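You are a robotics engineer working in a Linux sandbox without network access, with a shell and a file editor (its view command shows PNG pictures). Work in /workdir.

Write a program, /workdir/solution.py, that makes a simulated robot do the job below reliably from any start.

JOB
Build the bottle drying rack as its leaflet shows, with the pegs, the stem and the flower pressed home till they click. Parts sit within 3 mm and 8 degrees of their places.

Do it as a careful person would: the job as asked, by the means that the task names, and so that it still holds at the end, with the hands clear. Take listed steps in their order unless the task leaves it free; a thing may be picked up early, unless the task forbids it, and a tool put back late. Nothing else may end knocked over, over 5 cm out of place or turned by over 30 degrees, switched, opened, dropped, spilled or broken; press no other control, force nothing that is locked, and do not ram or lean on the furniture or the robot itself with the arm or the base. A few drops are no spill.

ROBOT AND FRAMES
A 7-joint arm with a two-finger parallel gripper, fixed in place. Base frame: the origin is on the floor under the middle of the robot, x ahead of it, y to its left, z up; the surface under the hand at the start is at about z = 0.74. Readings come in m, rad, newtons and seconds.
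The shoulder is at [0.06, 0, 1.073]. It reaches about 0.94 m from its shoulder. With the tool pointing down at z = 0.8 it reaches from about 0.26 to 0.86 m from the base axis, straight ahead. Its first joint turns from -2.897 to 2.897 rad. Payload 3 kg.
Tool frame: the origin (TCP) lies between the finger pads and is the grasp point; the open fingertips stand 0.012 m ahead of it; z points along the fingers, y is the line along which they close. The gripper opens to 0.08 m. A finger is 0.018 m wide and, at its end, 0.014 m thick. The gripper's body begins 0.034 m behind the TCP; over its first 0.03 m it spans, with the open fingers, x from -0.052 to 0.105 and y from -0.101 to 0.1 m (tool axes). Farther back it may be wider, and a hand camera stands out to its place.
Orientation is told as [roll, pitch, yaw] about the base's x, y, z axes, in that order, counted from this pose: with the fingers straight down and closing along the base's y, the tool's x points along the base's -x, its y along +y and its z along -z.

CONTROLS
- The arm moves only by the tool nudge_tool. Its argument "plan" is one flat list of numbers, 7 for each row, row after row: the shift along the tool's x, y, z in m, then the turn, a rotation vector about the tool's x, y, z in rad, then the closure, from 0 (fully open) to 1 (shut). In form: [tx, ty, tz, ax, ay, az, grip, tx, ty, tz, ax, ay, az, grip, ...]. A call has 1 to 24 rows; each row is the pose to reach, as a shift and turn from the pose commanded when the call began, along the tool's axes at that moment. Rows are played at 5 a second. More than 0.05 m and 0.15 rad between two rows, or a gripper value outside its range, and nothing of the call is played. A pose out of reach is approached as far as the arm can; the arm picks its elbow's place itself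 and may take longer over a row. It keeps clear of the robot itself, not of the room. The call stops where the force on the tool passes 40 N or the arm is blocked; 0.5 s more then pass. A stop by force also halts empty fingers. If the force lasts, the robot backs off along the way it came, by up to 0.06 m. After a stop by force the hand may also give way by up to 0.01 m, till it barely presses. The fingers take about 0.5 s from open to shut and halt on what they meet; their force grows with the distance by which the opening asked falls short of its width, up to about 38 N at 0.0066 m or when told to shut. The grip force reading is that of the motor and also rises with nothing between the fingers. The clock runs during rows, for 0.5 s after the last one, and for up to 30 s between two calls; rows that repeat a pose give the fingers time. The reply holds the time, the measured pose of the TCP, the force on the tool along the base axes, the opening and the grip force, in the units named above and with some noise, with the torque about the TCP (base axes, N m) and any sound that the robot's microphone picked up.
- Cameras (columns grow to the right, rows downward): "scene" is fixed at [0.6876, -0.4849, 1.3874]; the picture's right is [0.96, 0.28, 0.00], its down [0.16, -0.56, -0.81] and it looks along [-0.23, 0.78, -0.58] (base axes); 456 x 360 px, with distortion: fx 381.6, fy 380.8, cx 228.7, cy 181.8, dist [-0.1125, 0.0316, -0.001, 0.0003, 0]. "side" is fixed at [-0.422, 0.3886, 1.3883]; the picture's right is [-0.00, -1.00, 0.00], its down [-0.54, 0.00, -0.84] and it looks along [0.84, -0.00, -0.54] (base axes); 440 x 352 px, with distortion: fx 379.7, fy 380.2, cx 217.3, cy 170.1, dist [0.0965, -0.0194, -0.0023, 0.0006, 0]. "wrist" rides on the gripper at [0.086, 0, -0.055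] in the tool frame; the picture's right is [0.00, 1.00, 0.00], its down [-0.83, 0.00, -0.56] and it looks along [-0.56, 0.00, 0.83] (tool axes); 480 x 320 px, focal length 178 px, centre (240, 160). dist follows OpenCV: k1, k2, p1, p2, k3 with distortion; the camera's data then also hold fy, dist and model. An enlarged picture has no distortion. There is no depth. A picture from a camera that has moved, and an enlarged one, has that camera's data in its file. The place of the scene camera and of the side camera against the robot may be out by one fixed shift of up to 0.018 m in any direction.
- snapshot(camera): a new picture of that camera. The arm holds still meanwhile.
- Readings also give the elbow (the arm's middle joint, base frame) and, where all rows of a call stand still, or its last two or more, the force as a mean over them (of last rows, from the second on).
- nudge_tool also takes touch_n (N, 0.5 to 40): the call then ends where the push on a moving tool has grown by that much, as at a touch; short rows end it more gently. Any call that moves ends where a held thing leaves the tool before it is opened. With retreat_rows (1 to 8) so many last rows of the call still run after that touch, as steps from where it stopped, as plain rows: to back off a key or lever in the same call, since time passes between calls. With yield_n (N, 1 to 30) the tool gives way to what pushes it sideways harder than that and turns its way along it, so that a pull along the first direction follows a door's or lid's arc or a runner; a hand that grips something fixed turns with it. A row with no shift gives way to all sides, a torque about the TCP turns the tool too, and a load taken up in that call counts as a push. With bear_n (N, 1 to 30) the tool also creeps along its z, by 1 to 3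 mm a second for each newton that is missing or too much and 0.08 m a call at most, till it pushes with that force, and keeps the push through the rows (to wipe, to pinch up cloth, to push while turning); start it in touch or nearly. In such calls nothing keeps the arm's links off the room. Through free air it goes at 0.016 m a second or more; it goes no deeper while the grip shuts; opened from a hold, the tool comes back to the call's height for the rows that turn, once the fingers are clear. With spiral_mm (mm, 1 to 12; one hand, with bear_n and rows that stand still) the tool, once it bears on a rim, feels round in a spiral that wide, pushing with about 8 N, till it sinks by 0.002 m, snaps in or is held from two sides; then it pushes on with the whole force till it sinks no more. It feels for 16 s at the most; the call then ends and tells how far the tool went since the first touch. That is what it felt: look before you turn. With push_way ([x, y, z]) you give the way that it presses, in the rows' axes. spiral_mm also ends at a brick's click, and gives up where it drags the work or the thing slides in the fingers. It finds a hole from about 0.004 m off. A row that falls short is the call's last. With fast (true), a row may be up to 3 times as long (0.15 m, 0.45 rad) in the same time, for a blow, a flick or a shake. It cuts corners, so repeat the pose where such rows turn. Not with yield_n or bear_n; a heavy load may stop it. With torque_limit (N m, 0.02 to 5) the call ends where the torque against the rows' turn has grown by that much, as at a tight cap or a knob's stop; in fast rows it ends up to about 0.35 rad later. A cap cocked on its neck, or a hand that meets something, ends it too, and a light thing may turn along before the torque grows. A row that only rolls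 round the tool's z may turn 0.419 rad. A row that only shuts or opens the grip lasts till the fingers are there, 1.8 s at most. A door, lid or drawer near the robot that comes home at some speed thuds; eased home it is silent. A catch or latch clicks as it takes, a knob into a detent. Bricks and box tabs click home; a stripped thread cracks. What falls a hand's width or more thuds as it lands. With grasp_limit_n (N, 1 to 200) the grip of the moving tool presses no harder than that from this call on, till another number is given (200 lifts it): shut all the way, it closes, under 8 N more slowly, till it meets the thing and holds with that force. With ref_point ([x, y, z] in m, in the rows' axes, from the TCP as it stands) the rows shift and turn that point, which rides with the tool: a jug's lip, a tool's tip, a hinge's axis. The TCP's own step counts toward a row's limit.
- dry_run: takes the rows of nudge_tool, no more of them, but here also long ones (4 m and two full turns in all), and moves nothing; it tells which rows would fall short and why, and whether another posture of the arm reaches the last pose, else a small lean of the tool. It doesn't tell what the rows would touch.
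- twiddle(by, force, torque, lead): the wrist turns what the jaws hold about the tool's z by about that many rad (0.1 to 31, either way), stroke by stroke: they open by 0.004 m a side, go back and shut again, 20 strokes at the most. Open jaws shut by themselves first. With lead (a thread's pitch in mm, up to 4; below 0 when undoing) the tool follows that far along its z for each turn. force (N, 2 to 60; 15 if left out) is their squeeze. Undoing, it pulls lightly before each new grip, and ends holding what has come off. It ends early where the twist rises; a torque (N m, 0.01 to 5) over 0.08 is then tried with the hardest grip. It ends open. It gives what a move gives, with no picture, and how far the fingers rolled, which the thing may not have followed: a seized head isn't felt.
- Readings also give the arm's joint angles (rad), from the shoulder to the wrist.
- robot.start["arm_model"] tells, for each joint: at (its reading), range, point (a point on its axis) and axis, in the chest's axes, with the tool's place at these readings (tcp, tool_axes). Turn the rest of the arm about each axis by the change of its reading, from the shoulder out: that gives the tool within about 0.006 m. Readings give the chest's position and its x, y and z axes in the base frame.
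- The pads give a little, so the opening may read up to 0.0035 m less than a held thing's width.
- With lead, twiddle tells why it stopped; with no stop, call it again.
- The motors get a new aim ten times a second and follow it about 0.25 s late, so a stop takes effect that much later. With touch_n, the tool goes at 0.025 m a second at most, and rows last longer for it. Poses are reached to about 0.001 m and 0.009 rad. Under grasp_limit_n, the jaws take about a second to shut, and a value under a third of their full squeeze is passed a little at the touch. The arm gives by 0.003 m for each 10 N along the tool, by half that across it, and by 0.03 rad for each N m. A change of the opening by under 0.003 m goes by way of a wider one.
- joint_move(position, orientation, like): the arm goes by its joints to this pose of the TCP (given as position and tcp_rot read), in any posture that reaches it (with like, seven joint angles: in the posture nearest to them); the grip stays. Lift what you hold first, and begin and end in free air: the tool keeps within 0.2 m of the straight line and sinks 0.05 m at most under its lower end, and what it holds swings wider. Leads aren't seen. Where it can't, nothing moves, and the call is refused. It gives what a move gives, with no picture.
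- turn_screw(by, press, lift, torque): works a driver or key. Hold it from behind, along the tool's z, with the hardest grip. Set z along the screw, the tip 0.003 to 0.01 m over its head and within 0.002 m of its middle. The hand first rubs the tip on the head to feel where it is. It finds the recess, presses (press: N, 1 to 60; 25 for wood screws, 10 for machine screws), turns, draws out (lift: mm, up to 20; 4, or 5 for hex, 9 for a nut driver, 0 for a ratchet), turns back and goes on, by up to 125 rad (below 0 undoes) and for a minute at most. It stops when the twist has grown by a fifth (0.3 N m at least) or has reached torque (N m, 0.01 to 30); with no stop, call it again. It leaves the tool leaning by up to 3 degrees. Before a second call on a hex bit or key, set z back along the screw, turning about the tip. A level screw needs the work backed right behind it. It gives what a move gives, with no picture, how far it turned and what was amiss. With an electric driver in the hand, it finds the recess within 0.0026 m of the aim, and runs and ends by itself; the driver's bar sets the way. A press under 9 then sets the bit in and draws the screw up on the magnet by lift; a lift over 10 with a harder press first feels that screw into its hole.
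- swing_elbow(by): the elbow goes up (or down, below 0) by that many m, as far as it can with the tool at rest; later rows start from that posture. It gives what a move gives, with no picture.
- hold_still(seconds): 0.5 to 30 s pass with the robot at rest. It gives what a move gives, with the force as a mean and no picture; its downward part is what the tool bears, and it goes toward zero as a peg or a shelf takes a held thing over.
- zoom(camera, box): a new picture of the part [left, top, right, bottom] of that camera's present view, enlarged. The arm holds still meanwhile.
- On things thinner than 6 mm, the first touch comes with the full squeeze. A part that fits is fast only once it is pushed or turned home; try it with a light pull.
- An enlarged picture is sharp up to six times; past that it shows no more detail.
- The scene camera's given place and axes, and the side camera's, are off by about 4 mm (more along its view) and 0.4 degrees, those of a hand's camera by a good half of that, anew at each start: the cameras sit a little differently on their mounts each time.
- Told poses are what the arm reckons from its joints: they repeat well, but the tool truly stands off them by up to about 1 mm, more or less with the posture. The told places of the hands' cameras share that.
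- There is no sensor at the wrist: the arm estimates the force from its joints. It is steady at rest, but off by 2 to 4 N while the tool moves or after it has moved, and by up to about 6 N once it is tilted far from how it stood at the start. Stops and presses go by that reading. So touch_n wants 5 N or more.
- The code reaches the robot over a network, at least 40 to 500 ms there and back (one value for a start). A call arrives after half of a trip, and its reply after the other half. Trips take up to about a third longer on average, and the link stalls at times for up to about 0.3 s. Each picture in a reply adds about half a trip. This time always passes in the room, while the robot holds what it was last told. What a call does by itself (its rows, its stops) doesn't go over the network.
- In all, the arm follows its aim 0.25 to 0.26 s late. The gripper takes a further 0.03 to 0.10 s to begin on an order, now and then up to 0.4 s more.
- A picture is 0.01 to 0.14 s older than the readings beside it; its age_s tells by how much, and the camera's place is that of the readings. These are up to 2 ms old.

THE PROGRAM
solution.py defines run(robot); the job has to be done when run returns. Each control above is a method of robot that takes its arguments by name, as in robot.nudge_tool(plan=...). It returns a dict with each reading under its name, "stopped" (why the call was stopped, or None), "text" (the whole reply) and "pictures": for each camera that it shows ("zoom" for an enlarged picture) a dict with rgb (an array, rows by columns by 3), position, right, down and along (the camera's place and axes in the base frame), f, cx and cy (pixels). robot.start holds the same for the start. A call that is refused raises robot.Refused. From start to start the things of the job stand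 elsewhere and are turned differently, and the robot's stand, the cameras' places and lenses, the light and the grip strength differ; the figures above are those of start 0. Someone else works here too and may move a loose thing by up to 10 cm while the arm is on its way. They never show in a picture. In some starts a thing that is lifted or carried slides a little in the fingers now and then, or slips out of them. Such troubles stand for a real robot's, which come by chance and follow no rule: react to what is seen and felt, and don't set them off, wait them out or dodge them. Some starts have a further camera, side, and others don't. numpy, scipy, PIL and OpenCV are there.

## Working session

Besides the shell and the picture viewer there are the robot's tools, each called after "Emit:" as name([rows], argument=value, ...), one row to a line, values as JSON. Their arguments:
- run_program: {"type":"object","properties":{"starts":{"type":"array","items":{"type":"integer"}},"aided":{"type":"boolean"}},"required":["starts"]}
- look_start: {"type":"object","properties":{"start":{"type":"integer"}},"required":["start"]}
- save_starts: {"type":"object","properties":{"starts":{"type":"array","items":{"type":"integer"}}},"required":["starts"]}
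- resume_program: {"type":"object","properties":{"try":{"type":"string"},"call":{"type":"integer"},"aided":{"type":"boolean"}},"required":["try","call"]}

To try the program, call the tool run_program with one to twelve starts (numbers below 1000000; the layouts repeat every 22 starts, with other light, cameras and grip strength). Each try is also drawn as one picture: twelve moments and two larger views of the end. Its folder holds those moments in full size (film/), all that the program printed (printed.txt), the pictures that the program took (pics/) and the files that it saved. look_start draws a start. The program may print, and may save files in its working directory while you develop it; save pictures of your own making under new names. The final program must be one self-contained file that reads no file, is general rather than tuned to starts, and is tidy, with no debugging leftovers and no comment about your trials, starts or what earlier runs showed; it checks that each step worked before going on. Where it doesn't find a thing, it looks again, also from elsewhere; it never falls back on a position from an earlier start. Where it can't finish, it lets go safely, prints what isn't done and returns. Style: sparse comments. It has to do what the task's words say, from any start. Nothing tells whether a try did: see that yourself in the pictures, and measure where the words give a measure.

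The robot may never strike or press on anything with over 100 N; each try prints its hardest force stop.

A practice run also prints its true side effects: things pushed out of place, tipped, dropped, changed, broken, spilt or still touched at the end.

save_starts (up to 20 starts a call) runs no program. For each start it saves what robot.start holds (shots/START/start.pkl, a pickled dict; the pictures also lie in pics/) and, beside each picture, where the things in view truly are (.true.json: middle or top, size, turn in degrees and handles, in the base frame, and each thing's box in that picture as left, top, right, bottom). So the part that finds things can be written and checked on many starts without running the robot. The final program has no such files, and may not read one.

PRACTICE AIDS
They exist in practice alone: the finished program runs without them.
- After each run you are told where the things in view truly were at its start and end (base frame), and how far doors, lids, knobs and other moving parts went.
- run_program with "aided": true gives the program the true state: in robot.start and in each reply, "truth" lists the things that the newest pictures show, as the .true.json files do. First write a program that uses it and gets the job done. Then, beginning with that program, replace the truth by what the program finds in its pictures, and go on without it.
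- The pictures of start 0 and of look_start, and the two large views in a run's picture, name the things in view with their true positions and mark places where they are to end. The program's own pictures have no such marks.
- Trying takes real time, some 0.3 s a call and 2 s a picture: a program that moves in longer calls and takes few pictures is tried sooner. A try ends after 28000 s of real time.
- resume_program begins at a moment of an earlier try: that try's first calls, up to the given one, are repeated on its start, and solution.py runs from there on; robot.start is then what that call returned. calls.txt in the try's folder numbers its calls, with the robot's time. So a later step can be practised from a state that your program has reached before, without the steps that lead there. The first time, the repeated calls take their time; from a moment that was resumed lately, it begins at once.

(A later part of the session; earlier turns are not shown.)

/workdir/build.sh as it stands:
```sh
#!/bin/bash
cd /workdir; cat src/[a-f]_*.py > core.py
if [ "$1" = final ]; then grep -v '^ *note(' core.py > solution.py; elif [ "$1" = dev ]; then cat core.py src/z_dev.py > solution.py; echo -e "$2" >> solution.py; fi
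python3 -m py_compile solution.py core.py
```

```bash
cd /workdir && cat src/f_task.py
```

```text
# ---------------------------------------------------------------- task

ATTEMPTS, REPEATS = 25, 7


def turned(offset):
    return abs(heading(offset[:3, 0])) > 0.1


def askew(offset):
    """Whether a part's pose against its seat is too far off."""
    return norm(offset[:3, 3]) > 0.004 or lean(offset) > 0.055 or turned(offset)


class Builder:
    """`held` is the part in the fingers, with its pose in the tool frame."""

    def __init__(self, robot):
        self.arm = Arm(robot)
        self.scene = Scene(self.arm)
        self.held = self.grasp = self.origin = None
        self.offered = False

    def travel(self, goal):
        """Goes over everything to the goal."""
        arm = self.arm
        arm.unwind()
        height = headroom(self.scene, arm.aim, goal, max(arm.width, arm.opening), self.held)
        way = [raised(T, height - T[2, 3]) for T in (arm.aim, goal)]
        if wrist_room(raised(goal, -0.09), self.scene.points()) < 0.015:
            arm.move(*way)
            arm.unwind(0.15)
            way = []
        arm.move(*way, goal)

    def pick(self, seat):
        """Fallen parts go first. The flower has to be stood up, as it slips from any other hold when pressed."""
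        scene = self.scene
        things = [thing for thing in scene.loose if thing.shape is seat.shape]

        def fitting(grasp):
            return placing(scene, seat, inv(grasp.local), grasp.loosened)[0]

        def best(candidates):
            return choose(scene, candidates, fitting, () if seat.shape is FLOWER else (fallen_holds,))

        fallen = [thing for thing in things if lean(thing.pose) > 0.5]
        choice = not scene.undone(seat) and (best(fallen) or best(things))
        if not choice:
            raise Setback(f'a {self.rearrange(seat, things).shape.name} had to be laid down elsewhere')
        self.take(*choice)
        if lean(self.origin) < 0.2:
            seat.source = self.origin
        self.arm.lift(0.03, 0.01)

    def rearrange(self, seat, things):
        """Moves one of the things to the free place, or else a part out of its way; returns what it moved.

        Once the thing is out, the parts that had to leave their seats go back.
        """
        scene = self.scene
        choice = removal(scene, things) or removal(scene, (other for t in things for other in hindrances(scene, t)))
        if not choice:
            scene.shunned.clear()
            raise Setback(f'no {seat.shape.name} is within reach')
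        thing = choice[0]
        self.take(*choice)
        self.origin, depth = None, 0
        if thing.seat:
            thing.seat.filled, depth = False, thing.seat.depth
            self.origin = returning(scene, thing.seat, self.held.pose, self.grasp.opening)[1]
        self.arm.lift(0.03 + depth, 0.01)
        self.put_down()
        if thing.seat:
            scene.loose.append(Thing(thing.shape, self.origin))
        elif thing in things and scene.undone(seat):
            scene.survey()
            for other in scene.undone(seat):
                self.fill(other)
        return thing

    def take(self, thing, T, grasp):
        arm, scene, shape = self.arm, self.scene, thing.shape
        thing.pose = T
        blockers = near(scene.without([thing]).points(), thing.middle, 0.2)

        def tool_at(distance):
            return backed(thing.pose @ grasp.local, distance)

        def see(views):
            spread = [0.002, 0.002, 0.0015, 0.03, 0.03, 0.06 * bool(shape.fold)]
            found, quality = locate(shape, thing.pose, views, spread, blockers, thing.pose)
            if quality < 0.45 or norm(apply(found, grasp.point) - apply(T, grasp.point)) > 0.02:
                raise Setback(f'the {shape.name} is not where it was')
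            thing.pose = found

        arm.opening = grasp.opening
        self.travel(raised(tool_at(APPROACH), 0.06))
        first = arm.look()
        scene.check(first, thing)
        see([first])
        scene.shunned.append(tool_at(0))
        if arm.approach(tool_at(APPROACH + 0.002)):
            raise Setback(f'the hand met something on its way to the {shape.name}')
        second = arm.look(thing.skin)
        see([second])
        see([first, second])
        arm.move(tool_at(APPROACH))
        left = arm.feel(arm.aim[:3, 2] * APPROACH, 10, 0.004)
        low = lowest(tool_at(0), hand_boxes(grasp.opening)) < thing.skin[:, 2].min() + 0.003
        lying = lean(thing.pose) > 0.5
        caught = grasp.catches(shape, inv(arm.tool) @ thing.pose)
        if left > max(0.01 * caught, 0.005 * low):
            raise Setback(f'the hand met something at the {shape.name}')
        if left and caught and not lying:
            arm.lift(0.001)
        if low and lying and not left:
            arm.feel(-UP * 0.006, 6, 0.001)
        arm.grip(0)
        if not grasp.least < arm.width + 0.001 < grasp.width + 0.0035:
            raise Setback(f'the grasp missed the {shape.name}')
        scene.shunned.pop()
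        scene.loose = [other for other in scene.loose if other is not thing]
        self.held = Thing(shape, grasp.clamped(inv(arm.tool) @ thing.pose))
        self.grasp, self.origin = grasp, thing.pose

    def see_held(self, view, blockers=()):
        held, tool = self.held, self.arm.tool
        T, quality = locate(held.shape, tool @ held.pose, [view], [0.001, 0.001, 0.001, 0.025, 0.025, 0.005],
                            blockers, self.grasp.contact(tool @ held.pose), free=[1, 0.2, 1, 1, 1, 4])
        if quality < 0.4:
            raise Setback(f'the {held.shape.name} is not in the hand as it should be')
        held.pose = inv(tool) @ T
        note('PADS', held.shape.name, round(quality, 2), apply(held.pose, self.grasp.point) * 1e3, six(held.pose @ self.grasp.local))

    def blockers(self, at):
        load = [apply(self.arm.tool, self.held.skin)] if self.held else []
        return joined([near(self.scene.points(base=False), at, 0.3), *load])

    def see_base(self, view, at, reach):
        scene = self.scene
        spread = np.array([0.6, 0.6, 0.1, 0.4, 0.4, 3]) * reach
        base, quality = fit(BASE, scene.base, [view], spread, reach, self.blockers(at), shift(at))
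        if 0 < quality < 0.4:
            raise Setback('the base is not where it was')
        scene.base = base

    def see_stem(self, view, top):
        scene = self.scene
        stem = next(thing for thing in scene.built() if thing.shape is STEM)
        blockers = self.blockers(top)
        blockers = blockers[STEM.distance(apply(inv(stem.pose), blockers)) > 0.002]
        T, quality = fit(STEM_TOP, stem.pose, [view], np.array([0.001, 0.001, 0.0004, 0.002, 0.002, 0]), 0.002,
                         blockers, shift(top))
        if quality > 0.45:
            scene.base = shift(apply(T @ inv(stem.pose), top) - top) @ scene.base

    def install(self, seat):
        arm, scene, held = self.arm, self.scene, self.held
        cost, local = placing(scene, seat, held.pose, self.grasp.loosened)
        if cost == np.inf:
            raise Setback(f'the {seat.shape.name} cannot be put in as it is held')

        def tool_at(height):
            return raised(scene.base @ local, height) @ inv(held.pose)

        def mouth():
            return apply(scene.base @ local, UP * seat.depth)

        self.travel(tool_at(seat.depth + 0.04))
        self.offered = True
        view = arm.look()
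        self.see_base(view, mouth(), 0.004)
        self.see_held(view)
        if seat.on_stem:
            self.see_stem(view, mouth())
        gap, play = (0.022, 0.001) if seat.on_stem else (0.012, 0.002)
        arm.clicked = False
        for aside in play * np.array([0 * X, 0 * X, X, -X, Y, -Y, 2 * X, -2 * X]):
            if not arm.approach(tool_at(seat.depth + gap)):
                around = mouth() - UP * 0.02 * seat.on_stem + circle(np.arange(8) * TURN / 8) * 0.045
                view = arm.look(np.r_[apply(arm.tool, held.skin), around])
                if seat.on_stem:
                    self.see_stem(view, mouth())
                else:
                    self.see_base(view, mouth(), 0.002)
                self.see_held(view, near(scene.points(base=False), mouth(), 0.15))
                arm.approach(shift(apply(spin(heading(arm.aim[:3, 0])), aside)) @ tool_at(seat.depth + 0.004))
            note('miss', six(inv(arm.aim) @ arm.tool), six(inv(tool_at(seat.depth + 0.004)) @ arm.tool))
            if self.push_home(seat, (scene.base @ local)[2, 3]):
                return self.release(seat)
            arm.lift(gap, 0.006)
        raise Setback(f'the {seat.shape.name} does not go in')

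    def push_home(self, seat, level):
        """Tells whether the part went in; level is the height of its foot when it is home."""
        arm, held = self.arm, self.held

        def height():
            return (arm.tool @ held.pose)[2, 3] - level

        if not arm.clicked:
            arm.feel(-UP * (height() + 0.006 if seat.clicks else min(height() + 0.002, 0.019)), 8)
        note('entered', round(height(), 4), 'of', round(seat.depth, 4), arm.clicked, arm.reading['ft_force'])
        entered = height() < seat.depth - 0.004
        if not seat.clicks:
            way = height() - fall(seat, held.pose)
            if entered and way > 0.001:
                arm.feel(-UP * (way + 0.001), 10, 0.004 if seat.on_stem else 0.002)
            return entered
        above_rim = height() - seat.depth
        if not entered and not arm.clicked:
            arm.spiral(18, 0.004)
            note('spiral', round(height(), 4), arm.clicked)
        for force in (18, 25, 30):
            if not arm.clicked and height() < above_rim + seat.depth - 0.002 + entered:
                arm.feel(-UP * (max(height(), 0) + force / 2500), force)
                note('pressed', round(height(), 4), arm.clicked, arm.reading['ft_force'])
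        if arm.clicked and arm.push < 6:
            arm.feel(-UP * 0.005, 10, 0.001)
            note('after', round(height(), 4), arm.reading['ft_force'])
        if not arm.clicked and not entered:
            held.pose = inv(arm.tool) @ raised(arm.tool @ held.pose, -above_rim)
        return arm.clicked

    def release(self, seat):
        arm = self.arm
        if arm.push > 6:
            arm.lift((arm.push - 3) / 3000)
        if seat.shape is HOOP and self.grasp.along is Y:
            self.wedge(seat)
        elif seat.shape is HOOP:
            foot = self.scene.base @ seat.local
            arm.move(foot @ spin(-0.04, Y) @ inv(foot) @ arm.aim)
        self.let_go()

    def wedge(self, seat):
        """A hoop tips in its sockets unless it is twisted against their walls, which the loosened fingers do softly."""
        arm, home = self.arm, self.scene.base @ seat.local
        upright, self.held = arm.aim, None
        for _ in range(5):
            arm.grip(self.grasp.width + 0.002)
            arm.opening = max(arm.opening, arm.width)
            arm.play(line(arm.aim, home @ spin(0.165) @ inv(home) @ upright))
            arm.opening = self.grasp.loosened
            arm.play(line(arm.aim, upright) + [upright])
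            T = self.inspect(seat, [arm.look(apply(home, HOOP.skin))])
            if T is None or lean(inv(home) @ T) < 0.036:
                return
            upright = shift(-home[:3, 0] * 0.0004 * np.sign(T[:3, 2] @ home[:3, 0])) @ upright
            arm.move(upright)

    def stand_up(self, seat, T):
        """A leaning hoop leaves no room for a finger at its top, so the fingers slide onto it from its outer leg."""
        arm, home = self.arm, self.scene.base @ seat.local
        self.grasp = grasps(HOOP)[0]
        cost, local = placing(self.scene, seat, inv(self.grasp.local), self.grasp.loosened)
        if cost == np.inf:
            raise Setback('the hoop cannot be reached in its seat')
        top = self.scene.base @ local @ self.grasp.local
        off = apply(inv(home) @ T, UP * 0.052)[0]
        aside = off - np.clip(off, -0.0027, 0.0027)
        before, beside, around = (shift(home[:3, :3] @ [x, y, -0.013]) @ top
                                  for x, y in ((aside, -0.051), (aside, -0.041), (0, -0.038)))
        arm.opening = 0.014
        self.travel(before)
        arm.move(beside, around, top, step=0.004)
        self.scene.follow_base([arm.look()])
        self.wedge(seat)
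        self.let_go()

    def let_go(self):
        arm, self.held = self.arm, None
        if arm.opening < self.grasp.loosened:
            arm.grip(self.grasp.loosened)
        clear = backed(arm.aim, 0.025)
        arm.move(clear, raised(clear, 0.025), step=0.015)

    def inspect(self, seat, views, least=0.35):
        """The pose of the part in its seat, or None if it is not there."""
        scene, home = self.scene, self.scene.base @ seat.local
        others = [thing for thing in scene.built() if norm(thing.pose - home) > 1e-6]
        blockers = joined(thing.skin for thing in others + scene.loose + [Thing(BASE, scene.base)])
        spread = [0.001, 0.001, 0.0015, 0.05, 0.05, 0.05 * bool(seat.shape.fold)]
        T, quality = locate(seat.shape, home, views, spread, near(blockers, home[:3, 3], 0.2), home)
        note('inspected', seat.shape.name, round(quality, 2), six(seat.offset(scene.base, T)))
        return T if quality > least and norm(seat.offset(scene.base, T)[:3, 3]) < 0.007 else None

    def straighten(self, seat, T):
        """Grips a part that stands in its seat and sets it right."""
        arm, scene = self.arm, self.scene
        if seat.shape is HOOP and seat.offset(scene.base, T)[2, 3] < 0.003:
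            return self.stand_up(seat, T)
        choice = choose(scene, [Thing(seat.shape, T)])
        if not choice:
            raise Setback(f'the {seat.shape.name} cannot be reached in its seat')
        self.take(*choice)
        T = arm.tool @ self.held.pose
        offset = seat.offset(scene.base, T)
        home, error = T @ inv(offset), np.r_[offset[:2, 3], 0, rotvec(offset[:3, :3])]
        path = [raised(home @ twist(share * error), offset[2, 3]) for share in np.linspace(0.9, 0, 10)]
        arm.clicked = False
        arm.play([part @ inv(self.held.pose) for part in path], touch_n=15)
        if not self.push_home(seat, home[2, 3]):
            raise Setback(f'the {seat.shape.name} does not go in')
        self.release(seat)

    def confirm(self, seat):
        """A part that does not click is looked at once the fingers have left it."""
        for _ in range(4):
            T = self.inspect(seat, [self.arm.look(apply(self.scene.base @ seat.local, seat.shape.skin))])
            if T is None:
                raise Setback(f'the {seat.shape.name} is not in its seat')
            if not askew(seat.offset(self.scene.base, T)):
                return
            self.straighten(seat, T)
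        raise Setback(f'the {seat.shape.name} does not stay straight')

    def put_down(self):
        """On the free place, or at the part's origin if it has one, where it may have to feel for its holder."""
        arm, held, opening = self.arm, self.held, self.grasp.opening
        if self.origin is None:
            self.travel(raised(laying(self.scene, held, opening), 0.035))
            arm.feel(-UP * 0.037, 8)
        else:
            self.travel(raised(self.origin, 0.035) @ inv(held.pose))
            with contextlib.suppress(Setback):
                self.see_held(arm.look(apply(arm.tool, held.skin)))
            for aside in 0.0015 * np.array([0, 1, -1, 2, -2]):
                arm.approach(raised(self.origin @ shift(X * aside), 0.022) @ inv(held.pose))
                if arm.feel(-UP * 0.024, 8) < 0.009:
                    break
        arm.grip(opening)
        self.let_go()

    def back_off(self):
        arm = self.arm
        if self.held and arm.width < 0.7 * self.grasp.least:
            self.held = None
        if not self.held:
            arm.grip(max(arm.opening, arm.width + 0.01))
            arm.play(line(arm.aim, backed(arm.aim, 0.02), 0.01))

    def regroup(self, seat, attempt):
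        """Finds out afresh how things stand; returns the pose of the part if it is in its seat."""
        scene = self.scene
        self.back_off()
        if self.held and (self.origin is None or attempt % 3 == 0):
            self.put_down()
        home = Thing(seat.shape, scene.base @ seat.local)
        if self.held:
            scene.find_base(scene.circle_round(home.middle))
            return None
        if self.offered:
            views = scene.circle_round(home.middle, home.surroundings)
            if not seat.on_stem:
                scene.follow_base(views)
            seated = self.inspect(seat, views, 0.5)
            if seated is not None:
                return seated
        scene.survey()

    def fill(self, seat):
        """Tries till the part is in, or till the same thing has gone wrong too often."""
        self.offered, seat.filled = seat.filled, False
        setbacks = collections.Counter()
        for attempt in range(self.offered, ATTEMPTS):
            try:
                seated = self.regroup(seat, attempt) if attempt else None
                if seated is not None:
                    self.straighten(seat, seated)
                else:
                    if not self.held:
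                        self.pick(seat)
                    self.install(seat)
                if not seat.clicks:
                    self.confirm(seat)
                seat.filled = True
                return
            except Setback as setback:
                print(f'{seat.shape.name}: {setback}')
                setbacks[str(setback)] += 1
                if setbacks[str(setback)] == REPEATS:
                    break
        raise Setback(f'the {seat.shape.name} could not be fitted')

    def review(self):
        """The parts that do not click may have shifted since they were put in."""
        scene = self.scene
        for rounds_left in range(4, -1, -1):
            seats, views = scene.overview(HOOP, POT)
            scene.follow_base(views)
            poses = [(seat, self.inspect(seat, views)) for seat in seats]
            amiss = [seat for seat, T in poses if T is None or askew(seat.offset(scene.base, T))]
            seats, views = scene.overview(WIDE, NARROW)
            poses = [(seat, self.inspect(seat, views, 0.5)) for seat in seats]
            rings = {seat: T for seat, T in poses if T is not None and turned(seat.offset(scene.base, T))}
            if not amiss and not rings:
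                return
            if not rounds_left:
                raise Setback('not straight: ' + ', '.join(seat.shape.name for seat in [*amiss, *rings]))
            for seat, T in rings.items():
                self.turn_back(seat, T)
            for seat in amiss:
                self.fill(seat)

    def turn_back(self, seat, T):
        """The flower keeps a ring on the stem, so it is only turned, never lifted."""
        seat.filled = False
        try:
            self.straighten(seat, T)
        except Setback as setback:
            print(f'{seat.shape.name}: {setback}')
            self.held = None
            self.back_off()
        finally:
            seat.filled = True

    def build(self):
        for attempt in range(4):
            try:
                self.scene.begin()
                break
            except Setback as setback:
                print(setback)
        else:
            raise Setback('the table could not be surveyed')
        for seat in self.scene.seats:
            self.fill(seat)
        self.review()

    def withdraw(self):
        for step in (self.back_off, lambda: self.held and self.put_down(), self.arm.rise):
            try:
                step()
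            except Setback as setback:
                print(setback)


def run(robot):
    builder = Builder(robot)
    try:
        builder.build()
        print('The rack is built.')
    except Setback as setback:
        left = [seat.shape.name for seat in builder.scene.seats if not seat.filled]
        print(f'Stopped: {setback}. Not fitted: {", ".join(left) or "nothing, but the last check is not done"}.')
        builder.withdraw()
```

```bash
cd /workdir && cat src/e_plan.py
```

```text
# ---------------------------------------------------------------- planning

# A place to take a part at: the tool's yaw there (None for any), the line that the pads touch, the slack at each,
# and the least width that they may close to.
Hold = collections.namedtuple('Hold', 'point width yaw along slack cost least', defaults=(0., UP, 0.005, 0., None))


def shaft(width, heights, slack):
    return [Hold(UP * z, width, slack=slack - 0.002 * bool(i), cost=0.15 * i ** 0.4) for i, z in enumerate(heights)]


def bars(width, heights, at=(0, 0), cost=0.):
    return [Hold(np.r_[at, z], width, None, cost=cost) for z in heights]


def branches(ring):
    return [Hold(0.3 * rod.a + 0.7 * rod.b, 0.006, None, unit(rod.b - rod.a), cost=0.5)
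            for _, rod in ring.solids if isinstance(rod, Rod)]


STANDING = {
    HOOP: [Hold(UP * 0.073, 0.008, TURN / 4, Y, slack, cost) for slack, cost in ((0.009, 0), (0.0035, 0.7))]
    + [Hold(UP * 0.052, 0.074, slack=0.003, cost=0.8)]
    + [Hold(Y * y + UP * 0.05, 0.008, slack=0.007, cost=0.9) for y in (0.033, -0.033)],
    POT: [Hold(UP * z, 0.054, slack=0.012, cost=cost) for z, cost in ((0.066, 0), (0.075, 0.1), (0.082, 0.25))],
    SHORT: shaft(0.0124, (0.065, 0.048), 0.009),
    TALL: shaft(0.0124, (0.11, 0.085), 0.009),
    STEM: shaft(0.012, (0.174, 0.148, 0.11), 0.009),
    WIDE: [Hold(UP * 0.029, 0.025, slack=0.006), Hold(UP * 0.033 + X * 0.031, 0.069, TURN / 2, Y, cost=0.9)]
    + [Hold(UP * 0.032, 0.025, yaw, cost=0.15) for yaw in np.arange(1, 4) * TURN / 16],
    SLEEVE: shaft(0.021, (0.034, 0.026), 0.008),
    NARROW: [Hold(UP * 0.029, 0.025), Hold(UP * 0.035, 0.073, TURN / 8, slack=0.0035, cost=0.3)]
    + [Hold(UP * 0.032, 0.025, yaw, slack=0.0045, cost=0.15) for yaw in (-0.24, 0.24)],
    FLOWER: [Hold(UP * 0.016 + X * 0.0015, 0.04, side * TURN / 4, Y, 0.009) for side in (1, -1)]}
FALLEN = {
    HOOP: [Hold(UP * 0.054, 0.074, slack=0.003), Hold(UP * 0.072, 0.008, None, Y, cost=0.2)]
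    + [bar for y in (0.033, -0.033) for bar in bars(0.008, (0.052, 0.035, 0.015), (0, y), 0.1)],
    POT: bars(0.054, (0.075, 0.06, 0.04, 0.02, 0.005)),
    SHORT: bars(0.0124, np.arange(0.076, 0.025, -0.012)),
    TALL: bars(0.0124, np.arange(0.121, 0.025, -0.013)),
    STEM: bars(0.012, np.arange(0.182, 0.095, -0.014)) + bars(0.0184, np.arange(0.076, 0.015, -0.01), cost=0.2),
    WIDE: bars(0.025, (0.022, 0.013, 0.004)) + branches(WIDE),
    SLEEVE: bars(0.021, (0.033, 0.02)),
    NARROW: bars(0.025, (0.022, 0.013, 0.004)) + branches(NARROW),
    FLOWER: bars(0.0246, [0.003])
    + [Hold(UP * 0.017 + circle(a - TURN / 4) * 0.0015, 0.04, a, circle(a)) for a in (np.arange(5) + 1.25) * TURN / 5]}
APPROACH = 0.034


class Grasp:
    """A hold with the tool's pose in the part's frame."""

    def __init__(self, hold, local, cost):
        self.point, self.width, self.along = hold.point, hold.width, hold.along
        self.least = hold.least or self.width - 0.0035
        self.local, self.cost = local, hold.cost + cost
        self.opening, self.loosened = min(self.width + 2 * hold.slack, WIDEST), min(self.width + 0.01, WIDEST)

    def fits(self, shape):
        own = apply(inv(self.local), shape.skin)
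        return (box_distance(hand_boxes(self.opening), own).min() > 0.001
                and box_distance(hand_boxes(self.width + 0.006), own).min() > -0.0005)

    def catches(self, shape, T):
        """Whether the pads would close on the part, with this pose in the tool frame."""
        pad = grid((-0.008, self.width / 2 - 0.002, -0.011), (0.008, self.width / 2 - 0.002, 0.009), 0.002)
        return shape.distance(apply(inv(T), np.r_[pad, pad * [1, -1, 1]])).min() < 0

    def contact(self, T):
        """The frame in which the part at this pose is touched: x along the line of contact, y across the pads."""
        across = np.cross(self.local[:3, 1], self.along)
        return T @ pose(np.c_[self.along, self.local[:3, 1], -across], self.point)

    def clamped(self, T):
        """The part's pose in the tool frame once the pads have centred and squared it."""
        point, along = apply(T, self.point), T[:3, :3] @ self.along
        square = rot(np.cross(along, unit(along * [1, 0, 1])))
        return pose(square, point * [1, 0, 1]) @ shift(-point) @ T


@functools.cache
def grasps(shape):
    """For a standing part, the best first."""
    pitches = np.r_[0.15, np.arange(0.3, 0.52, 0.03), 0.58, 0.68, 0.8, 0.95]
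    options = [Grasp(hold, pointing_down(hold.point, hold.yaw, pitch), 0.6 * pitch ** 2 + 0.1 * abs(pitch))
               for hold in STANDING[shape] for pitch in np.r_[0, pitches, -pitches]]
    return sorted((grasp for grasp in options if grasp.fits(shape)), key=lambda grasp: grasp.cost)


def fallen_holds(shape, T):
    """Holds, each with the ways in which the fingers may close on it."""
    for hold in FALLEN[shape]:
        along = T[:3, :3] @ hold.along
        if hold.yaw is None:
            ways = rot(np.outer(np.arange(24) * TURN / 24, along)) @ unit(np.cross(along, UP + 1e-6 * X))
        else:
            ways = np.outer([1, -1], T[:3, :3] @ circle(hold.yaw + TURN / 4))
        yield hold, ways[abs(ways[:, 2]) < 0.35]


def rough_holds(shape, T):
    """Holds from any side, in which the part swings round as the fingers close."""
    skin, least = apply(T, shape.skin), min(hold.width for hold in FALLEN[shape]) / 2
    spots = [shape.middle] if shape is FLOWER else [hold.point for hold in FALLEN[shape]]
    for spot, across in itertools.product(apply(T, np.array(spots)), circle(np.arange(12) * TURN / 24)):
        beside = np.cross(across, UP)
        span = (skin - spot)[abs((skin - spot) @ beside) < 0.012] @ across
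        point = apply(inv(T), spot + across * (span.min() + span.max()) / 2)
        if np.ptp(span) < 0.06:
            width = np.ptp(span) + 0.001
            yield Hold(point, width, along=beside @ T[:3, :3], cost=0.5 + 10 * width, least=least), [across, -across]


def fallen_grasps(shape, T, floor, holds):
    """The fingers close nearly level. Where the part lies low, only the pads' corners get at it."""
    for hold, ways in holds(shape, T):
        point = apply(T, hold.point)
        for across, pitch in itertools.product(ways, np.arange(-0.6, 1.3, 0.1)):
            down = unit(across * across[2] - UP)
            tool = pose(np.c_[np.cross(across, down), across, down], point) @ spin(pitch, Y)
            corner = np.array([-0.009 * np.clip(3 * tool[2, 0], -1, 1), 0, 0.012])
            excess = floor + 0.0003 - lowest(tool, hand_boxes(hold.width + 2 * hold.slack)[:6])
            least = max(excess / -(tool[2, :3] @ corner), 0)
            for share in {least, max(least, 0.7)} if least < 0.82 else ():
                grasp = Grasp(hold, inv(T) @ tool @ shift(-share * corner), 0.4 * share ** 2 + 0.5 * abs(across[2]))
                if grasp.fits(shape):
                    yield grasp


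def lowest(tool, boxes):
    return apply(tool, joined(map(corners, boxes)))[:, 2].min()


def room(tool, opening, points, floor=TABLE):
    """The gaps around the fingers, and around the rest of the hand and the wrist."""
    boxes, rods = hand_boxes(opening), links(tool)
    q = apply(inv(tool), points)
    q = q[(abs(q - [0.03, 0, -0.06]) < [0.12, 0.14, 0.13]).all(1)]
    bottom = min(min(rod.a[2], rod.b[2]) - rod.radius for rod in rods)
    high = points[points[:, 2] > bottom - 0.04]
    below = min(bottom, lowest(tool, boxes[6:])) - floor - 0.003
    return (box_distance(boxes[:6], q).min(initial=1),
            min(box_distance(boxes[6:], q).min(initial=below), *[rod.distance(high).min(initial=1) for rod in rods]))


class Site:
    """The surroundings of a place where the hand has to work while it sees a target.

    It comes and goes from above, so the space under the rings counts as taken.
    """

    def __init__(self, scene, target, but=(), floor=TABLE):
        self.target, self.floor, self.shunned = target, floor, scene.shunned
        shadows = [thing.skin[::2] - UP * depth for thing in scene.built() if thing.shape in (WIDE, NARROW)
                   for depth in (0.025, 0.05, 0.075)]
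        points = near(joined([scene.points(but), *shadows]), target[0], 0.4)
        self.points = points[points[:, 2] > floor + 0.001]
        self.doubt, self.ridges = near(scene.doubt, target[0], 0.3), near(scene.ridges, target[0], 0.1)
        self.screens = near(scene.points(but, base=False), target[0], 0.16)

    def cost(self, tool, opening, lift):
        tilt, yaw = posture(tool)
        if abs(yaw) > 2.65 or norm(tilt) > 1.3 or lowest(tool, hand_boxes(opening)[:6]) < self.floor:
            return np.inf
        reach, fold = max(norm(stretch(T)) for T in (tool, raised(tool, 0.12))), norm(stretch(tool)[:2])
        if reach > FARTHEST or fold < NEAREST:
            return np.inf
        stops = [tool, backed(tool, APPROACH)] if norm(tilt) > 0.35 else [tool]
        gap = (np.array([room(T, opening, self.points, self.floor) for T in stops]) * [2.5, 1]).min()
        tried = sum(np.exp(-norm((tool - T)[:3] * [1.5, 1.5, 1.5, 25]) ** 2) for T in self.shunned)
        if gap < 0.001 or tried > 2:
            return np.inf
        eye = (raised(tool, lift) @ MOUNT)[:3, 3]
        blind = np.mean([Rod(eye, point, 0.004).distance(self.screens).min(initial=1) < 0 for point in self.target])
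        walls, ridges = (box_distance(hand_boxes(opening), apply(inv(tool), points))
                         for points in (self.doubt, self.ridges))
        wrist = ramp(wrist_room(tool, self.points), 0, -0.05) * (0.2 + ramp(forearm(tool)[1], 0.35, 0.15))
        return (np.exp(-gap / 0.008) + 0.3 * blind + wrist + tried + 0.7 * ramp(ridges.min(initial=1), 0.004, -0.002)
                + ramp(walls.min(initial=1), 0.05, -0.005) ** 2 + 0.003 * (walls < 0.01).sum()
                + 0.1 * ramp(abs(yaw), 2.2, 2.65) + 0.2 * ramp(max(reach - FARTHEST, NEAREST - fold), -0.03, 0)
                + 0.5 * ramp(norm(tilt), 0.7, 1.3) + 0.01 * abs(yaw + TURN / 8))


def cheapest(options):
    return min(options, key=lambda option: option[0])


def fall(seat, held):
    """How far above its seat a part has to be let go, so that the stem stays clear of the hand."""
    axis = np.linspace(-UP * 0.05, UP * (seat.depth - 0.004), 40)
    for height in np.arange(0, seat.depth - 0.012, 0.002) if seat.on_stem else []:
        if box_distance(hand_boxes(0.03)[6:], apply(held, axis - UP * height)).min() > 0.009:
            return height
    return max(seat.depth - 0.012, 0) * seat.on_stem


def placing(scene, seat, held, opening):
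    """The best turn to put a part in its seat in, as (cost, pose in the base's frame)."""
    home = scene.base @ seat.local
    site = Site(scene, apply(home, circle(np.arange(6) * TURN / 6) * 0.008 + UP * seat.depth))
    if seat.on_stem:
        site.points, site.screens = (points[norm(points[:, :2] - home[:2, 3], axis=1) > 0.011]
                                     for points in (site.points, site.screens))
    height = fall(seat, held)
    return cheapest((site.cost(raised(home @ turn, height) @ inv(held), opening, seat.depth + 0.012 - height),
                     seat.local @ turn) for turn in seat.shape.symmetries())


def returning(scene, seat, held, opening):
    """The best turn to put a seat's part back at its source in, as (cost, pose)."""
    site, turns = Site(scene, seat.source[None, :3, 3]), seat.source @ np.array(seat.shape.symmetries())
    return cheapest((site.cost(T @ inv(held), opening, 0), T) for T in turns)


def lowerings(held, opening):
    """Tool poses that set a part down, as (cost, pose): a slender one flat, any other as upright as it gets.

    One that was upside down tips back unless it is turned past the level.
    """
    boxes, slender, options = hand_boxes(opening), held.shape in HOLDERS, []
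    for pitch in np.arange(-0.8, 1.3, 0.1):
        tool = pointing_down(0, 0, pitch)
        tool = raised(tool, TABLE - apply(tool, held.skin)[:, 2].min())
        drop = TABLE - min(lowest(tool, boxes[6:]) - 0.014, lowest(tool, boxes[:6]) - 0.001, TABLE)
        if drop < 0.035:
            tilt = lean(tool @ held.pose)
            cost = 3 * abs(tilt - TURN / 4) if slender else 3 * tilt + 4 * ramp(tilt, 1.5, 1.75)
            options.append((cost + 25 * drop + 0.3 * pitch ** 2, raised(tool, drop)))
    return sorted(options, key=lambda option: option[0])


def laying(scene, held, opening):
    """The tool pose that sets a part down on the free place, where a leaning hand gets at a slender one again."""
    site, slender, best = Site(scene, scene.free[None]), held.shape in HOLDERS, (np.inf, None)
    for (cost, tool), yaw in itertools.product(lowerings(held, opening), np.arange(6) * TURN / 6):
        if cost < best[0]:
            tool = shift(scene.free * [1, 1, 0]) @ spin(yaw + heading(scene.free)) @ tool
            T = tool @ held.pose
            again = pointing_down([*apply(T, UP * held.shape.height)[:2], TABLE + 0.02], heading(T[:3, 2]), 0.75)
            cost += site.cost(tool, opening, 0) + slender * min(site.cost(again, opening, 0), 3)
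            best = cheapest([best, (cost, tool)])
    if best[1] is None:
        raise Setback(f'there is no room to lay the {held.shape.name} down')
    return best[1]


def pick_site(scene, thing):
    target = apply(thing.pose, np.outer([0.5, 0.2, 0.9], UP * thing.shape.height))
    on_base = (abs(apply(inv(scene.base), thing.skin)[:, :2]) < [0.16, 0.1]).all()
    floor = np.clip(thing.skin[:, 2].min() - 0.001, TABLE + PLATE * on_base, TABLE + PLATE)
    return Site(scene, target, [thing], floor)


def offers(thing, floor, kind):
    """Grasps, each with the part's equal poses that it may be used in."""
    poses = [thing.pose] + [thing.pose @ raised(spin(TURN / 2, X), SLEEVE.height)] * (thing.shape is SLEEVE)
    upright = min(poses, key=lean)
    if kind:
        return [(grasp, [T]) for T in poses for holds in kind for grasp in fallen_grasps(thing.shape, T, floor, holds)]
    turns = upright @ np.array(thing.shape.symmetries())
    return [(grasp, turns) for grasp in grasps(thing.shape) if lean(upright) < 0.5]


def choose(scene, things, later=lambda grasp: 0, unusual=(fallen_holds,)):
    """The best one of equal parts to take, as (thing, its pose, grasp); later(grasp) is the cost of what follows.

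    The unusual kinds of holds serve only where no grasp for a standing part does.
    """
    later = functools.cache(later)
    best, choice = np.inf, None
    sites = [pick_site(scene, thing) for thing in things]
    for kind in (None, unusual):
        options = [(*offer, thing, site)
                   for thing, site in zip(things, sites) for offer in offers(thing, site.floor, kind)]
        for grasp, poses, thing, site in sorted(options, key=lambda option: option[0].cost):
            if grasp.cost >= best:
                break
            cost, T = cheapest((site.cost(T @ grasp.local, grasp.opening, APPROACH), T) for T in poses)
            if cost + grasp.cost < best:
                cost += grasp.cost + later(grasp)
                if cost < best:
                    best, choice = cost, (thing, T, grasp)
        if choice:
            return choice


def hindrances(scene, thing):
    """The parts that keep the hand from the thing; of those on the stem, only the uppermost."""
    def workable(tools, gone):
        site = pick_site(scene.without(gone), thing)
        return [(tool, opening) for tool, opening in tools if site.cost(tool, opening, APPROACH) < 2.5]

    gone, stacked = [other for other in scene.movable() if other is not thing], []
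    floor = pick_site(scene, thing).floor
    tools = workable([(T @ grasp.local, grasp.opening) for kind in (None, (fallen_holds, rough_holds))
                      for grasp, poses in offers(thing, floor, kind) for T in poses], gone)
    for other in list(gone):
        on_stem, rest = other.seat and other.seat.on_stem, [each for each in gone if each is not other]
        left = [] if on_stem and stacked else workable(tools, rest)
        if left:
            tools, gone = left, rest
        elif on_stem:
            stacked.append(other)
    return [other for other in gone if tools and other not in stacked[:-1]]


def removal(scene, things):
    """The choice for the first of the things that can be taken back to its source, or to the free place."""
    for thing in things:
        def later(grasp):
            if thing.seat:
                return returning(scene, thing.seat, inv(grasp.local), grasp.opening)[0]
            return min([np.inf] + [cost for cost, _ in lowerings(Thing(thing.shape, inv(grasp.local)), grasp.opening)])

        choice = choose(scene.without([thing]), [thing], later, () if thing.seat else (fallen_holds, rough_holds))
        if choice:
            return choice


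def headroom(scene, start, goal, opening, held):
    """The least height at which the hand and its load get from over the start to over the goal."""
    points = np.r_[scene.points(), scene.doubt]
    height = max(start[2, 3], goal[2, 3])

    def blocked(tool, around):
        if held:
            skin, load = held.shape.skin, tool @ held.pose
            gap = box_distance([[skin.min(0) - UP * 0.012, skin.max(0)]], apply(inv(load), around)).min(initial=1)
            if min(gap, apply(load, skin)[:, 2].min() - TABLE - 0.015) < 0.016:
                return True
        return min(room(tool, opening, around)) < 0.016 or norm(stretch(tool)) < NEAREST

    for tool in [start] + line(start, goal, 0.02):
        around = near(points, tool[:3, 3], 0.4)
        while height < HIGH + 0.1 and blocked(within_reach(raised(tool, height - tool[2, 3])), around):
            height += 0.008
    return height
```

```bash
cd /workdir && cat src/d_scene.py; cat x_plans.py; cat x_hoop.py; tail -30 solution.py
```

```text
# ---------------------------------------------------------------- scene

class Seat:
    """A part's place on the base. It enters there at the height of the mouth; `source` is where it stood before."""

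    def __init__(self, shape, at, foot, mouth, clicks=False):
        self.shape, self.local, self.depth, self.clicks = shape, shift(np.r_[at, foot]), mouth - foot, clicks
        self.on_stem = mouth > SOCKET_TOP
        self.filled, self.source = False, None

    def offset(self, base, T):
        """A part's pose against the nearest right one."""
        return max((inv(base @ self.local @ turn) @ T for turn in self.shape.symmetries()), key=np.trace)


def rack_seats():
    """In the order of the leaflet."""
    top = 0.21
    return ([Seat(HOOP, at, PLATE, SOCKET_TOP) for at in HOOP_SEATS] + [Seat(POT, POT_SEAT, PLATE, 0.029)]
            + [Seat(shape, at, 0.021, SOCKET_TOP, True)
               for shape, seats in ((SHORT, SHORT_SEATS), (TALL, TALL_SEATS), (STEM, [STEM_SEAT])) for at in seats]
            + [Seat(shape, STEM_SEAT, foot, top, shape is FLOWER)
               for shape, foot in ((WIDE, 0.105), (SLEEVE, 0.131), (NARROW, 0.171), (FLOWER, 0.199))])


def polar(radius, azimuth, height, pitch=0.2):
    return pointing_down(circle(azimuth) * radius + UP * height, azimuth, pitch)


def best_fit(fits):
    return max(fits, key=lambda found: found[1], default=(None, 0))


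def right_way_up(pot, views):
    """The pot's open end is the one with the green band."""
    band = circle(np.arange(40) * TURN / 40) * 0.027 + UP * 0.068

    def green(T):
        return sum(view.sample(view.colours[..., GREEN], view.project(apply(T, band))[0]).sum() for view in views)

    return max(pot, pot @ raised(spin(TURN / 2, X), POT.height), key=green)


class Scene:
    """Where the base, the parts and the obstacles are."""

    def __init__(self, arm):
        self.arm = arm
        self.seats = rack_seats()
        self.base = self.leaflet = self.azimuth = self.free = None
        self.loose, self.shunned, self.first_views = [], [], []
        self.doubt = self.ridges = self.queried = joined([])

    def built(self, base=None):
        base = self.base if base is None else base
        return [Thing(seat.shape, base @ seat.local, seat) for seat in self.seats if seat.filled]

    def undone(self, seat):
        """The empty seats that come before this one."""
        return [other for other in self.seats[:self.seats.index(seat)] if not other.filled]

    def movable(self):
        """The parts that are not fast, those on the stem first and from below."""
        capped = any(seat.filled and seat.clicks and seat.on_stem for seat in self.seats)
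        placed = [thing for thing in self.built()
                  if thing.seat.source is not None and not (thing.seat.clicks or capped and thing.seat.on_stem)]
        return sorted(placed, key=lambda thing: not thing.seat.on_stem) + self.loose

    def without(self, things):
        scene = copy.copy(self)
        scene.loose = [thing for thing in self.loose if thing not in things]
        scene.seats = [seat for seat in self.seats if all(thing.seat is not seat for thing in things)]
        return scene

    def points(self, but=(), base=True):
        """The surfaces of all known things."""
        things = self.loose + self.built() + [self.leaflet] + [Thing(BASE, self.base)] * base
        return joined(thing.skin for thing in things if thing and thing not in but)

    def view_from(self, tool, points=None):
        self.arm.unwind()
        self.arm.move(within_reach(tool, NEAREST, FARTHEST - 0.01))
        return self.arm.look(points)

    def find_base(self, views):
        """Tells whether the views show the base, and takes over its place."""
        places = Volume(views, shift(X * 0.25), (1.2, 1.7)).scan(
            BASE, [raised(spin(a), TABLE) for a in BASE.turns(0.09)], 3)
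        base, quality = best_fit(fit(BASE, T, views, [0.005, 0.005, 0.0003, 0.002, 0.002, 0.04], 0.008,
                                     joined(thing.skin for thing in self.built(T))) for _, T in places)
        if quality > 0.45:
            self.base = base
        return quality > 0.45

    def follow_base(self, views):
        """The hand may have pushed the base a little."""
        base, quality = locate(BASE, self.base, views, [0.001, 0.001, 0.0003, 0.002, 0.002, 0.01],
                               self.points(base=False))
        if quality > 0.4:
            self.base = base

    def begin(self):
        self.arm.rise()
        first = heading(self.arm.tool[:3, 3])
        views = []
        for azimuth in [first] + sorted(np.arange(-2, 3) * 0.6, key=lambda a: abs(a - first / 2)):
            views.append(self.view_from(polar(0.5, azimuth, HIGH)))
            if len(views) > 1 and self.find_base(views):
                break
        else:
            raise Setback('the base is not to be seen')
        self.azimuth = heading(self.base[:3, 3])
        self.first_views = views = self.sweep()
        self.find_base(views)
        self.calibrate(views)
        self.take_stock(views)

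    def sweep(self, offset=0.):
        self.arm.rise()
        azimuth = self.azimuth + offset
        arcs = ([polar(0.5 + offset / 3, azimuth + a, HIGH) for a in np.linspace(-0.77, 0.77, 5)]
                + [polar(0.72 + offset / 5, azimuth + a, HIGH - 0.02) for a in np.linspace(0.58, -0.58, 4)])
        return [self.view_from(tool) for tool in arcs]

    def calibrate(self, views):
        """Circles over the base to learn how the camera sits on the hand."""
        centre, azimuth = self.base[:3, 3] * [1, 1, 0], heading(self.base[:3, 3])
        sockets = apply(self.base, BASE.inside[:, :3])
        self.arm.move(pointing_down(centre + UP * 1.1, azimuth - TURN / 4))
        postures = [(0.95, yaw, 0) for yaw in np.arange(-1, 3) * TURN / 4] + [(0.99, 0, 0.5), (0.99, 0, -0.2)]
        close = [self.view_from(pointing_down(centre + UP * z, azimuth + yaw, pitch), sockets)
                 for z, yaw, pitch in postures]
        self.base = calibrate(self.arm.camera, self.base, close + views[5:])
        if min(fit(BASE, self.base, [view], [0.0005] * 6, 0.002)[1] for view in close) < 0.45:
            self.arm.camera.mount = np.eye(4)
            raise Setback('the pictures of the base do not agree')
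        for view in views:
            view.paint()

    def survey(self):
        views = self.sweep()
        self.find_base(views)
        self.take_stock(views, [view.since(first) for view, first in zip(views, self.first_views)])

    def circle_round(self, centre, points=None):
        """Three views of a place, from high enough to pass over everything."""
        self.arm.rise()
        yaws = heading(centre) + np.array([-1., 0, 1])
        reach = np.clip(norm(centre[:2]) - 0.6, 0.08, 0.2)
        return [self.view_from(pointing_down(centre * [1, 1, 0] - circle(yaw) * reach + UP * 1.08, yaw, 0.2), points)
                for yaw in yaws]

    def overview(self, *shapes):
        """The seats of these shapes, and views of them."""
        seats = [seat for seat in self.seats if seat.shape in shapes]
        points = joined(apply(self.base @ seat.local, seat.shape.skin) for seat in seats)
        return seats, self.circle_round(points.mean(0), points)

    def take_stock(self, views, changes=()):
        """Finds the parts afresh, and looks from elsewhere if some are missing."""
        volume = Volume(views, spin(self.azimuth) @ shift(X * 0.56), (0.85, 1.5))
        places = volume.scan(LEAFLET, [raised(spin(a), TABLE) for a in np.arange(-0.9, 0.9, 0.06)], 2)
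        T, quality = best_fit(fit(LEAFLET, T, views, [0.02, 0.02, 0.001, 0.002, 0.02, 0.06], 0.02) for _, T in places)
        if quality > 0.3:
            self.leaflet = Thing(LEAFLET, T)
        self.map_table(volume)
        former, self.loose = self.loose, []
        self.seek(volume, changes, former)
        if any(self.missing(seat.shape) for seat in self.seats):
            views = self.sweep(rng.choice([-1, 1]) * rng.uniform(0.1, 0.25))
            self.seek(Volume(views, volume.centre, volume.size, volume.allowed), (), former)
        if not changes:
            holders = [apply(thing.pose, HOLDERS[thing.shape]) for thing in self.loose if thing.shape in HOLDERS]
            self.ridges = joined([volume.rims(), *holders])

    def seek(self, volume, changes, former):
        """A part that seems to stand in a new place may have fallen, so it gets a closer look."""
        spots = {}
        for shape in dict.fromkeys(seat.shape for seat in self.seats if self.missing(seat.shape)):
            spots[shape] = []
            for thing in self.find_standing(shape, volume):
                stayed = any(norm(thing.middle - old.middle) < 0.008 and lean(old.pose) < 0.2 for old in former)
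                if stayed or not changes:
                    self.loose.append(thing)
                else:
                    spots[shape].append(thing.middle)
        for old in former:
            if self.missing(old.shape) and all(norm(old.middle - thing.middle) > 0.012 for thing in self.loose):
                T, quality = fit(old.shape, old.pose, volume.views, [0.001] * 3 + [0.02] * 3, 0.002, self.points())
                note('kept?', old.shape.name, round(quality, 2), six(inv(old.pose) @ T))
                if quality > 0.45:
                    self.loose.append(Thing(old.shape, T))
        for shape in spots:
            if self.missing(shape):
                self.find_fallen(shape, spots[shape], volume, changes)

    def missing(self, shape):
        return (sum(seat.shape is shape and not seat.filled for seat in self.seats)
                - sum(thing.shape is shape for thing in self.loose))

    def map_table(self, volume):
        """Parts are sought on the table; what borders it, except in front, may be a wall."""
        table = volume.table()
        outline = apply(inv(volume.plane(0)) @ self.base, corners(box((-0.18, 0.18), (-0.12, 0.12), (0, 0))))
        cv2.fillConvexPoly(table, cv2.convexHull(np.int32(outline[:, :2])), 1)
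        volume.allowed = cv2.dilate(table, disc(4))
        lattice = np.zeros_like(table)
        lattice[::5, ::5] = 1
        bare = volume.places(table & lattice)
        beyond = volume.places(cv2.dilate(table, disc(45)) & (1 - table) & lattice)
        back = max(circle(np.arange(0, TURN, 0.02)), key=lambda way: np.quantile(bare @ way, 0.005))
        beyond = beyond[beyond @ back > np.quantile(bare @ back, 0.005) + 0.03]
        if self.leaflet:
            x, y, _ = apply(inv(self.leaflet.pose), beyond).T
            beyond = beyond[(x < -0.03) | (abs(y) > 0.24)]
        self.doubt = joined(beyond + UP * z for z in (0.81, 0.84, 0.87))
        beside = apply(shift(self.base[:3, 3]) @ spin(heading(-back)), grid((-0.05, -0.45, 0), (0.15, 0.45, 0), 0.015))
        space = np.minimum(volume.clearance(beside), cKDTree(self.ridges).query(beside)[0])
        self.free = beside[np.argmax(np.minimum(space, 0.12) - 2 * (norm(beside[:, :2], axis=1) - 0.58) ** 2)]

    def find_standing(self, shape, volume):
        wanted, found = self.missing(shape), []
        taken = self.built() + [thing for thing in self.loose if thing.shape is shape]
        for score, T in volume.scan(shape, [raised(spin(a), TABLE + 0.003) for a in shape.turns(0.2)], wanted + 8):
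            vacant = all(norm(thing.middle - apply(T, shape.middle)) > 0.02 for thing in taken)
            if score > 0.25 and vacant and len(found) < wanted + 3:
                starts = [T @ spin(a) for a in shape.turns(0.4)] if shape is FLOWER else [T]
                T, quality = best_fit(fit(shape, start, volume.views, [0.004, 0.004, 0.003, 0.06, 0.06, 0.2], 0.005)
                                      for start in starts)
                found.append((score * quality, Thing(shape, T)))
        found.sort(key=lambda pair: -pair[0])
        return [thing for merit, thing in found[:wanted] if merit > 0.22]

    def unexplained(self, views):
        sockets = apply(self.base, BASE.skin[BASE.skin[:, 2] > PLATE])
        known = np.r_[self.points([self.leaflet], base=False), sockets]
        return [view.without(known) for view in views]

    def leftover(self, views, *region):
        plate = apply(self.base, BASE.skin[BASE.skin[:, 2] <= PLATE])
        return Volume([view.against(plate) for view in self.unexplained(views)], *region)

    def find_fallen(self, shape, spots, whole, changes):
        """Seeks the part in any attitude where the known things leave its colour unexplained."""
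        region = whole.centre, whole.size, whole.allowed
        plain, fresh = (self.leftover(views, *region) for views in (whole.views, changes))
        attitudes = shape.attitudes((0.1, 0.8, TURN / 4, TURN / 2), np.arange(0, TURN, 0.26), [0.008])
        places = plain.scan(shape, attitudes, 8)
        spots = spots + (fresh.blobs(shape.colour, 3) if changes else []) + [apply(T, shape.middle) for _, T in places]
        visited, doubtful = [], []
        for spot in spots:
            if self.missing(shape) and len(visited) < 5 and all(norm((spot - other)[:2]) > 0.04 for other in visited):
                visited.append(spot)
                T, quality = self.examine(shape, spot, changes)
                note('examined', shape.name, spot, round(quality, 2), T is not None and (T[:3, 3], round(np.degrees(lean(T)))))
                if quality > 0.62:
                    self.loose.append(Thing(shape, T))
                elif quality > 0.47:
                    doubtful.append((T, quality))
        if doubtful and self.missing(shape):
            self.loose.append(Thing(shape, best_fit(doubtful)[0]))

    def examine(self, shape, spot, changes):
        around = spot + circle(np.arange(8) * TURN / 8) * (0.035 + 0.6 * shape.height)
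        close = self.circle_round(spot, around)
        views = self.unexplained(close)
        supports = 0.002, 0.02, max(0.032, spot[2] - TABLE - 0.015)
        volumes = [self.leftover(each, shift(spot), [0.08 + shape.height] * 2)
                   for each in [close, [*close, *changes]][:1 + bool(changes)]]
        places = [shift(spot - shape.middle)]
        for ways in np.split(np.arange(40) * TURN / 40, 4):
            attitudes = shape.attitudes((0.1, 0.4, 0.75, 1.1, 1.35, TURN / 4, 1.8, 2.5, TURN / 2), ways, supports)
            places += [T for volume in volumes for _, T in volume.scan(shape, attitudes, 2)]

        def settle(starts):
            spread = np.array([0.003, 0.003, 0.003, 0.06, 0.06, 0.06])
            rough = [fit(shape, T, views, 3 * spread, 0.01, pivot=shift(apply(T, shape.middle))) for T in starts]
            return best_fit(locate(shape, T, views, spread, pivot=shift(apply(T, shape.middle)))
                            for T, _ in sorted(rough, key=lambda found: -found[1])[:3])

        first = settle(places)
        end_for_end = [first[0] @ raised(spin(TURN / 2, X), z) for z in np.linspace(0.3, 1.7, 15) * shape.height]
        T, quality = best_fit([first, settle(end_for_end)])
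        return right_way_up(T, close) if shape is POT else T, quality

    def check(self, view, target):
        """Makes sure that the loose parts around the target are still where they were."""
        for thing in self.loose:
            close = thing is not target and norm((thing.middle - target.middle)[:2]) < 0.25
            queried = len(near(self.queried, thing.middle, 0.01))
            if close and not queried and presence(thing, view, self.points([thing])) < 0.3:
                self.queried = np.r_[self.queried, [thing.middle]]
                raise Setback(f'the {thing.shape.name} has been moved')
def LAYOUT(start):
    L=pickle.load(open('/workdir/keys.pkl','rb')); c=[t for t in start['truth'] if 'base' in t['name']][0]['centre'][:2]
    return min(L,key=lambda s:norm(np.array(L[s])-c))

def hoops(b):
    r=b.arm.call('snapshot',camera='wrist') if False else LOG[-1][2]
    out=[]
    for x in r.get('truth',[]):
        if 'hoop' in x['name'] and abs(x['centre'][2]-.797)<.004:
            p=apply(inv(b.scene.base),np.array(x['centre'])); out.append((round(p[0]*1e3),x['tilt'],round(x['yaw']-np.degrees(heading(b.scene.base[:3,0]))+90)%180-90))
    return sorted(out)

def press_fix(b, seat, T, turn, goal=0., force=5):
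    arm, home = b.arm, b.scene.base @ seat.local
    top = apply(T, UP*0.076)
    tool = pointing_down(top + UP*0.012, heading(home[:3,1]))
    arm.opening = 0
    arm.move(raised(tool, 0.02), raised(tool, 0.004))
    left = arm.feel(-UP*0.008, force, 0.001)
    note('  touch left %.4f'%left, arm.reading['ft_force'], hoops(b))
    to = shift(home[:3,0]*((home[:3,3]-top)@home[:3,0]+goal)) @ arm.aim
    arm.move(to, step=0.002)
    note('  dragged', arm.reading['ft_force'], hoops(b))
    if turn:
        arm.play(line(arm.aim, home @ spin(turn) @ inv(home) @ arm.aim, swing=0.04))
        print('  turned', arm.reading['ft_force'], arm.reading['wrist_torque'], hoops(b))
    arm.lift(0.005, 0.001)
    arm.lift(0.025)
    T = b.inspect(seat, [arm.look(apply(home, HOOP.skin))])
    note('  left', hoops(b), six(seat.offset(b.scene.base, T)))
    return T


def HOOK(b, name, *a):
    for j,goal in ((3,None),(3,-0.011),(2,0.011),(1,-0.011),(3,0.011),(2,-0.011)):
        seat=b.scene.seats[j]; home=b.scene.base@seat.local
        b.travel(pointing_down(home[:3,3]+UP*0.125, heading(home[:3,1])))
        T=b.inspect(seat,[b.arm.look(apply(home,HOOP.skin))])
        if goal: T=press_fix(b,seat,T,0,goal,8)
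        print('hoop',j,hoops(b), six(seat.offset(b.scene.base, T)))
        seat.filled=False
        b.straighten(seat,T)
        seat.filled=True
        print('  after',hoops(b))
    raise Enough('done')
                b.scene.first_views.append(View(b.arm.camera, L[i][2]['pictures']['wrist'], T, r['grip_width']))
        if RESUME and name == 'regroup':
            b.regroup(next(x for i, x in enumerate(b.scene.seats) if not x.filled and not (ONLY and i not in ONLY)), 1)
        for i, seat in enumerate(list(b.scene.seats)):
            if not seat.filled and not (ONLY and i not in ONLY):
                SEAT[0] = i
                try:
                    b.fill(seat)
                except Setback as e:
                    print('GIVEN UP', e)
                    if not PLANS or seat.shape is STEM:
                        raise
                    b.withdraw()
                    b.scene.seats.remove(seat)
        if not ONLY or 17 in ONLY:
            b.review()
        print('built')
    except Enough as e:
        print('ENOUGH', e)
    except Exception:
        print(traceback.format_exc()[-600:])
    finally:
        print('calls', len(LOG), 'real %.0f s' % (time.time() - t0), 'sim', [r['t'] for n, k, r in LOG if 't' in r][-1], {k: round(v) for k, v in SPENT.items()})
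        pickle.dump(LOG, open('log.pkl', 'wb'))
MAXSET=24; MAXT=3200
def PLANS(h, start): r=np.random.default_rng(h); return None,{16:(r.uniform(-.14,.04),r.uniform(-.08,.07))}
_dev_run = run
def run(robot):
    _dev_run(robot)
    raise RuntimeError('practice build')
```

```bash
cd /workdir && ./build.sh dev "MAXSET=10; MAXT=900\ndef PLANS(h, start): r=np.random.default_rng(h); return [12,16],{16:r.uniform(.2,.55)}\n_dev_run = run\ndef run(robot):\n    _dev_run(robot)\n    raise RuntimeError('practice build')" && tail -7 solution.py
```

```text
        pickle.dump(LOG, open('log.pkl', 'wb'))
MAXSET=10; MAXT=900
def PLANS(h, start): r=np.random.default_rng(h); return [12,16],{16:r.uniform(.2,.55)}
_dev_run = run
def run(robot):
    _dev_run(robot)
    raise RuntimeError('practice build')
```

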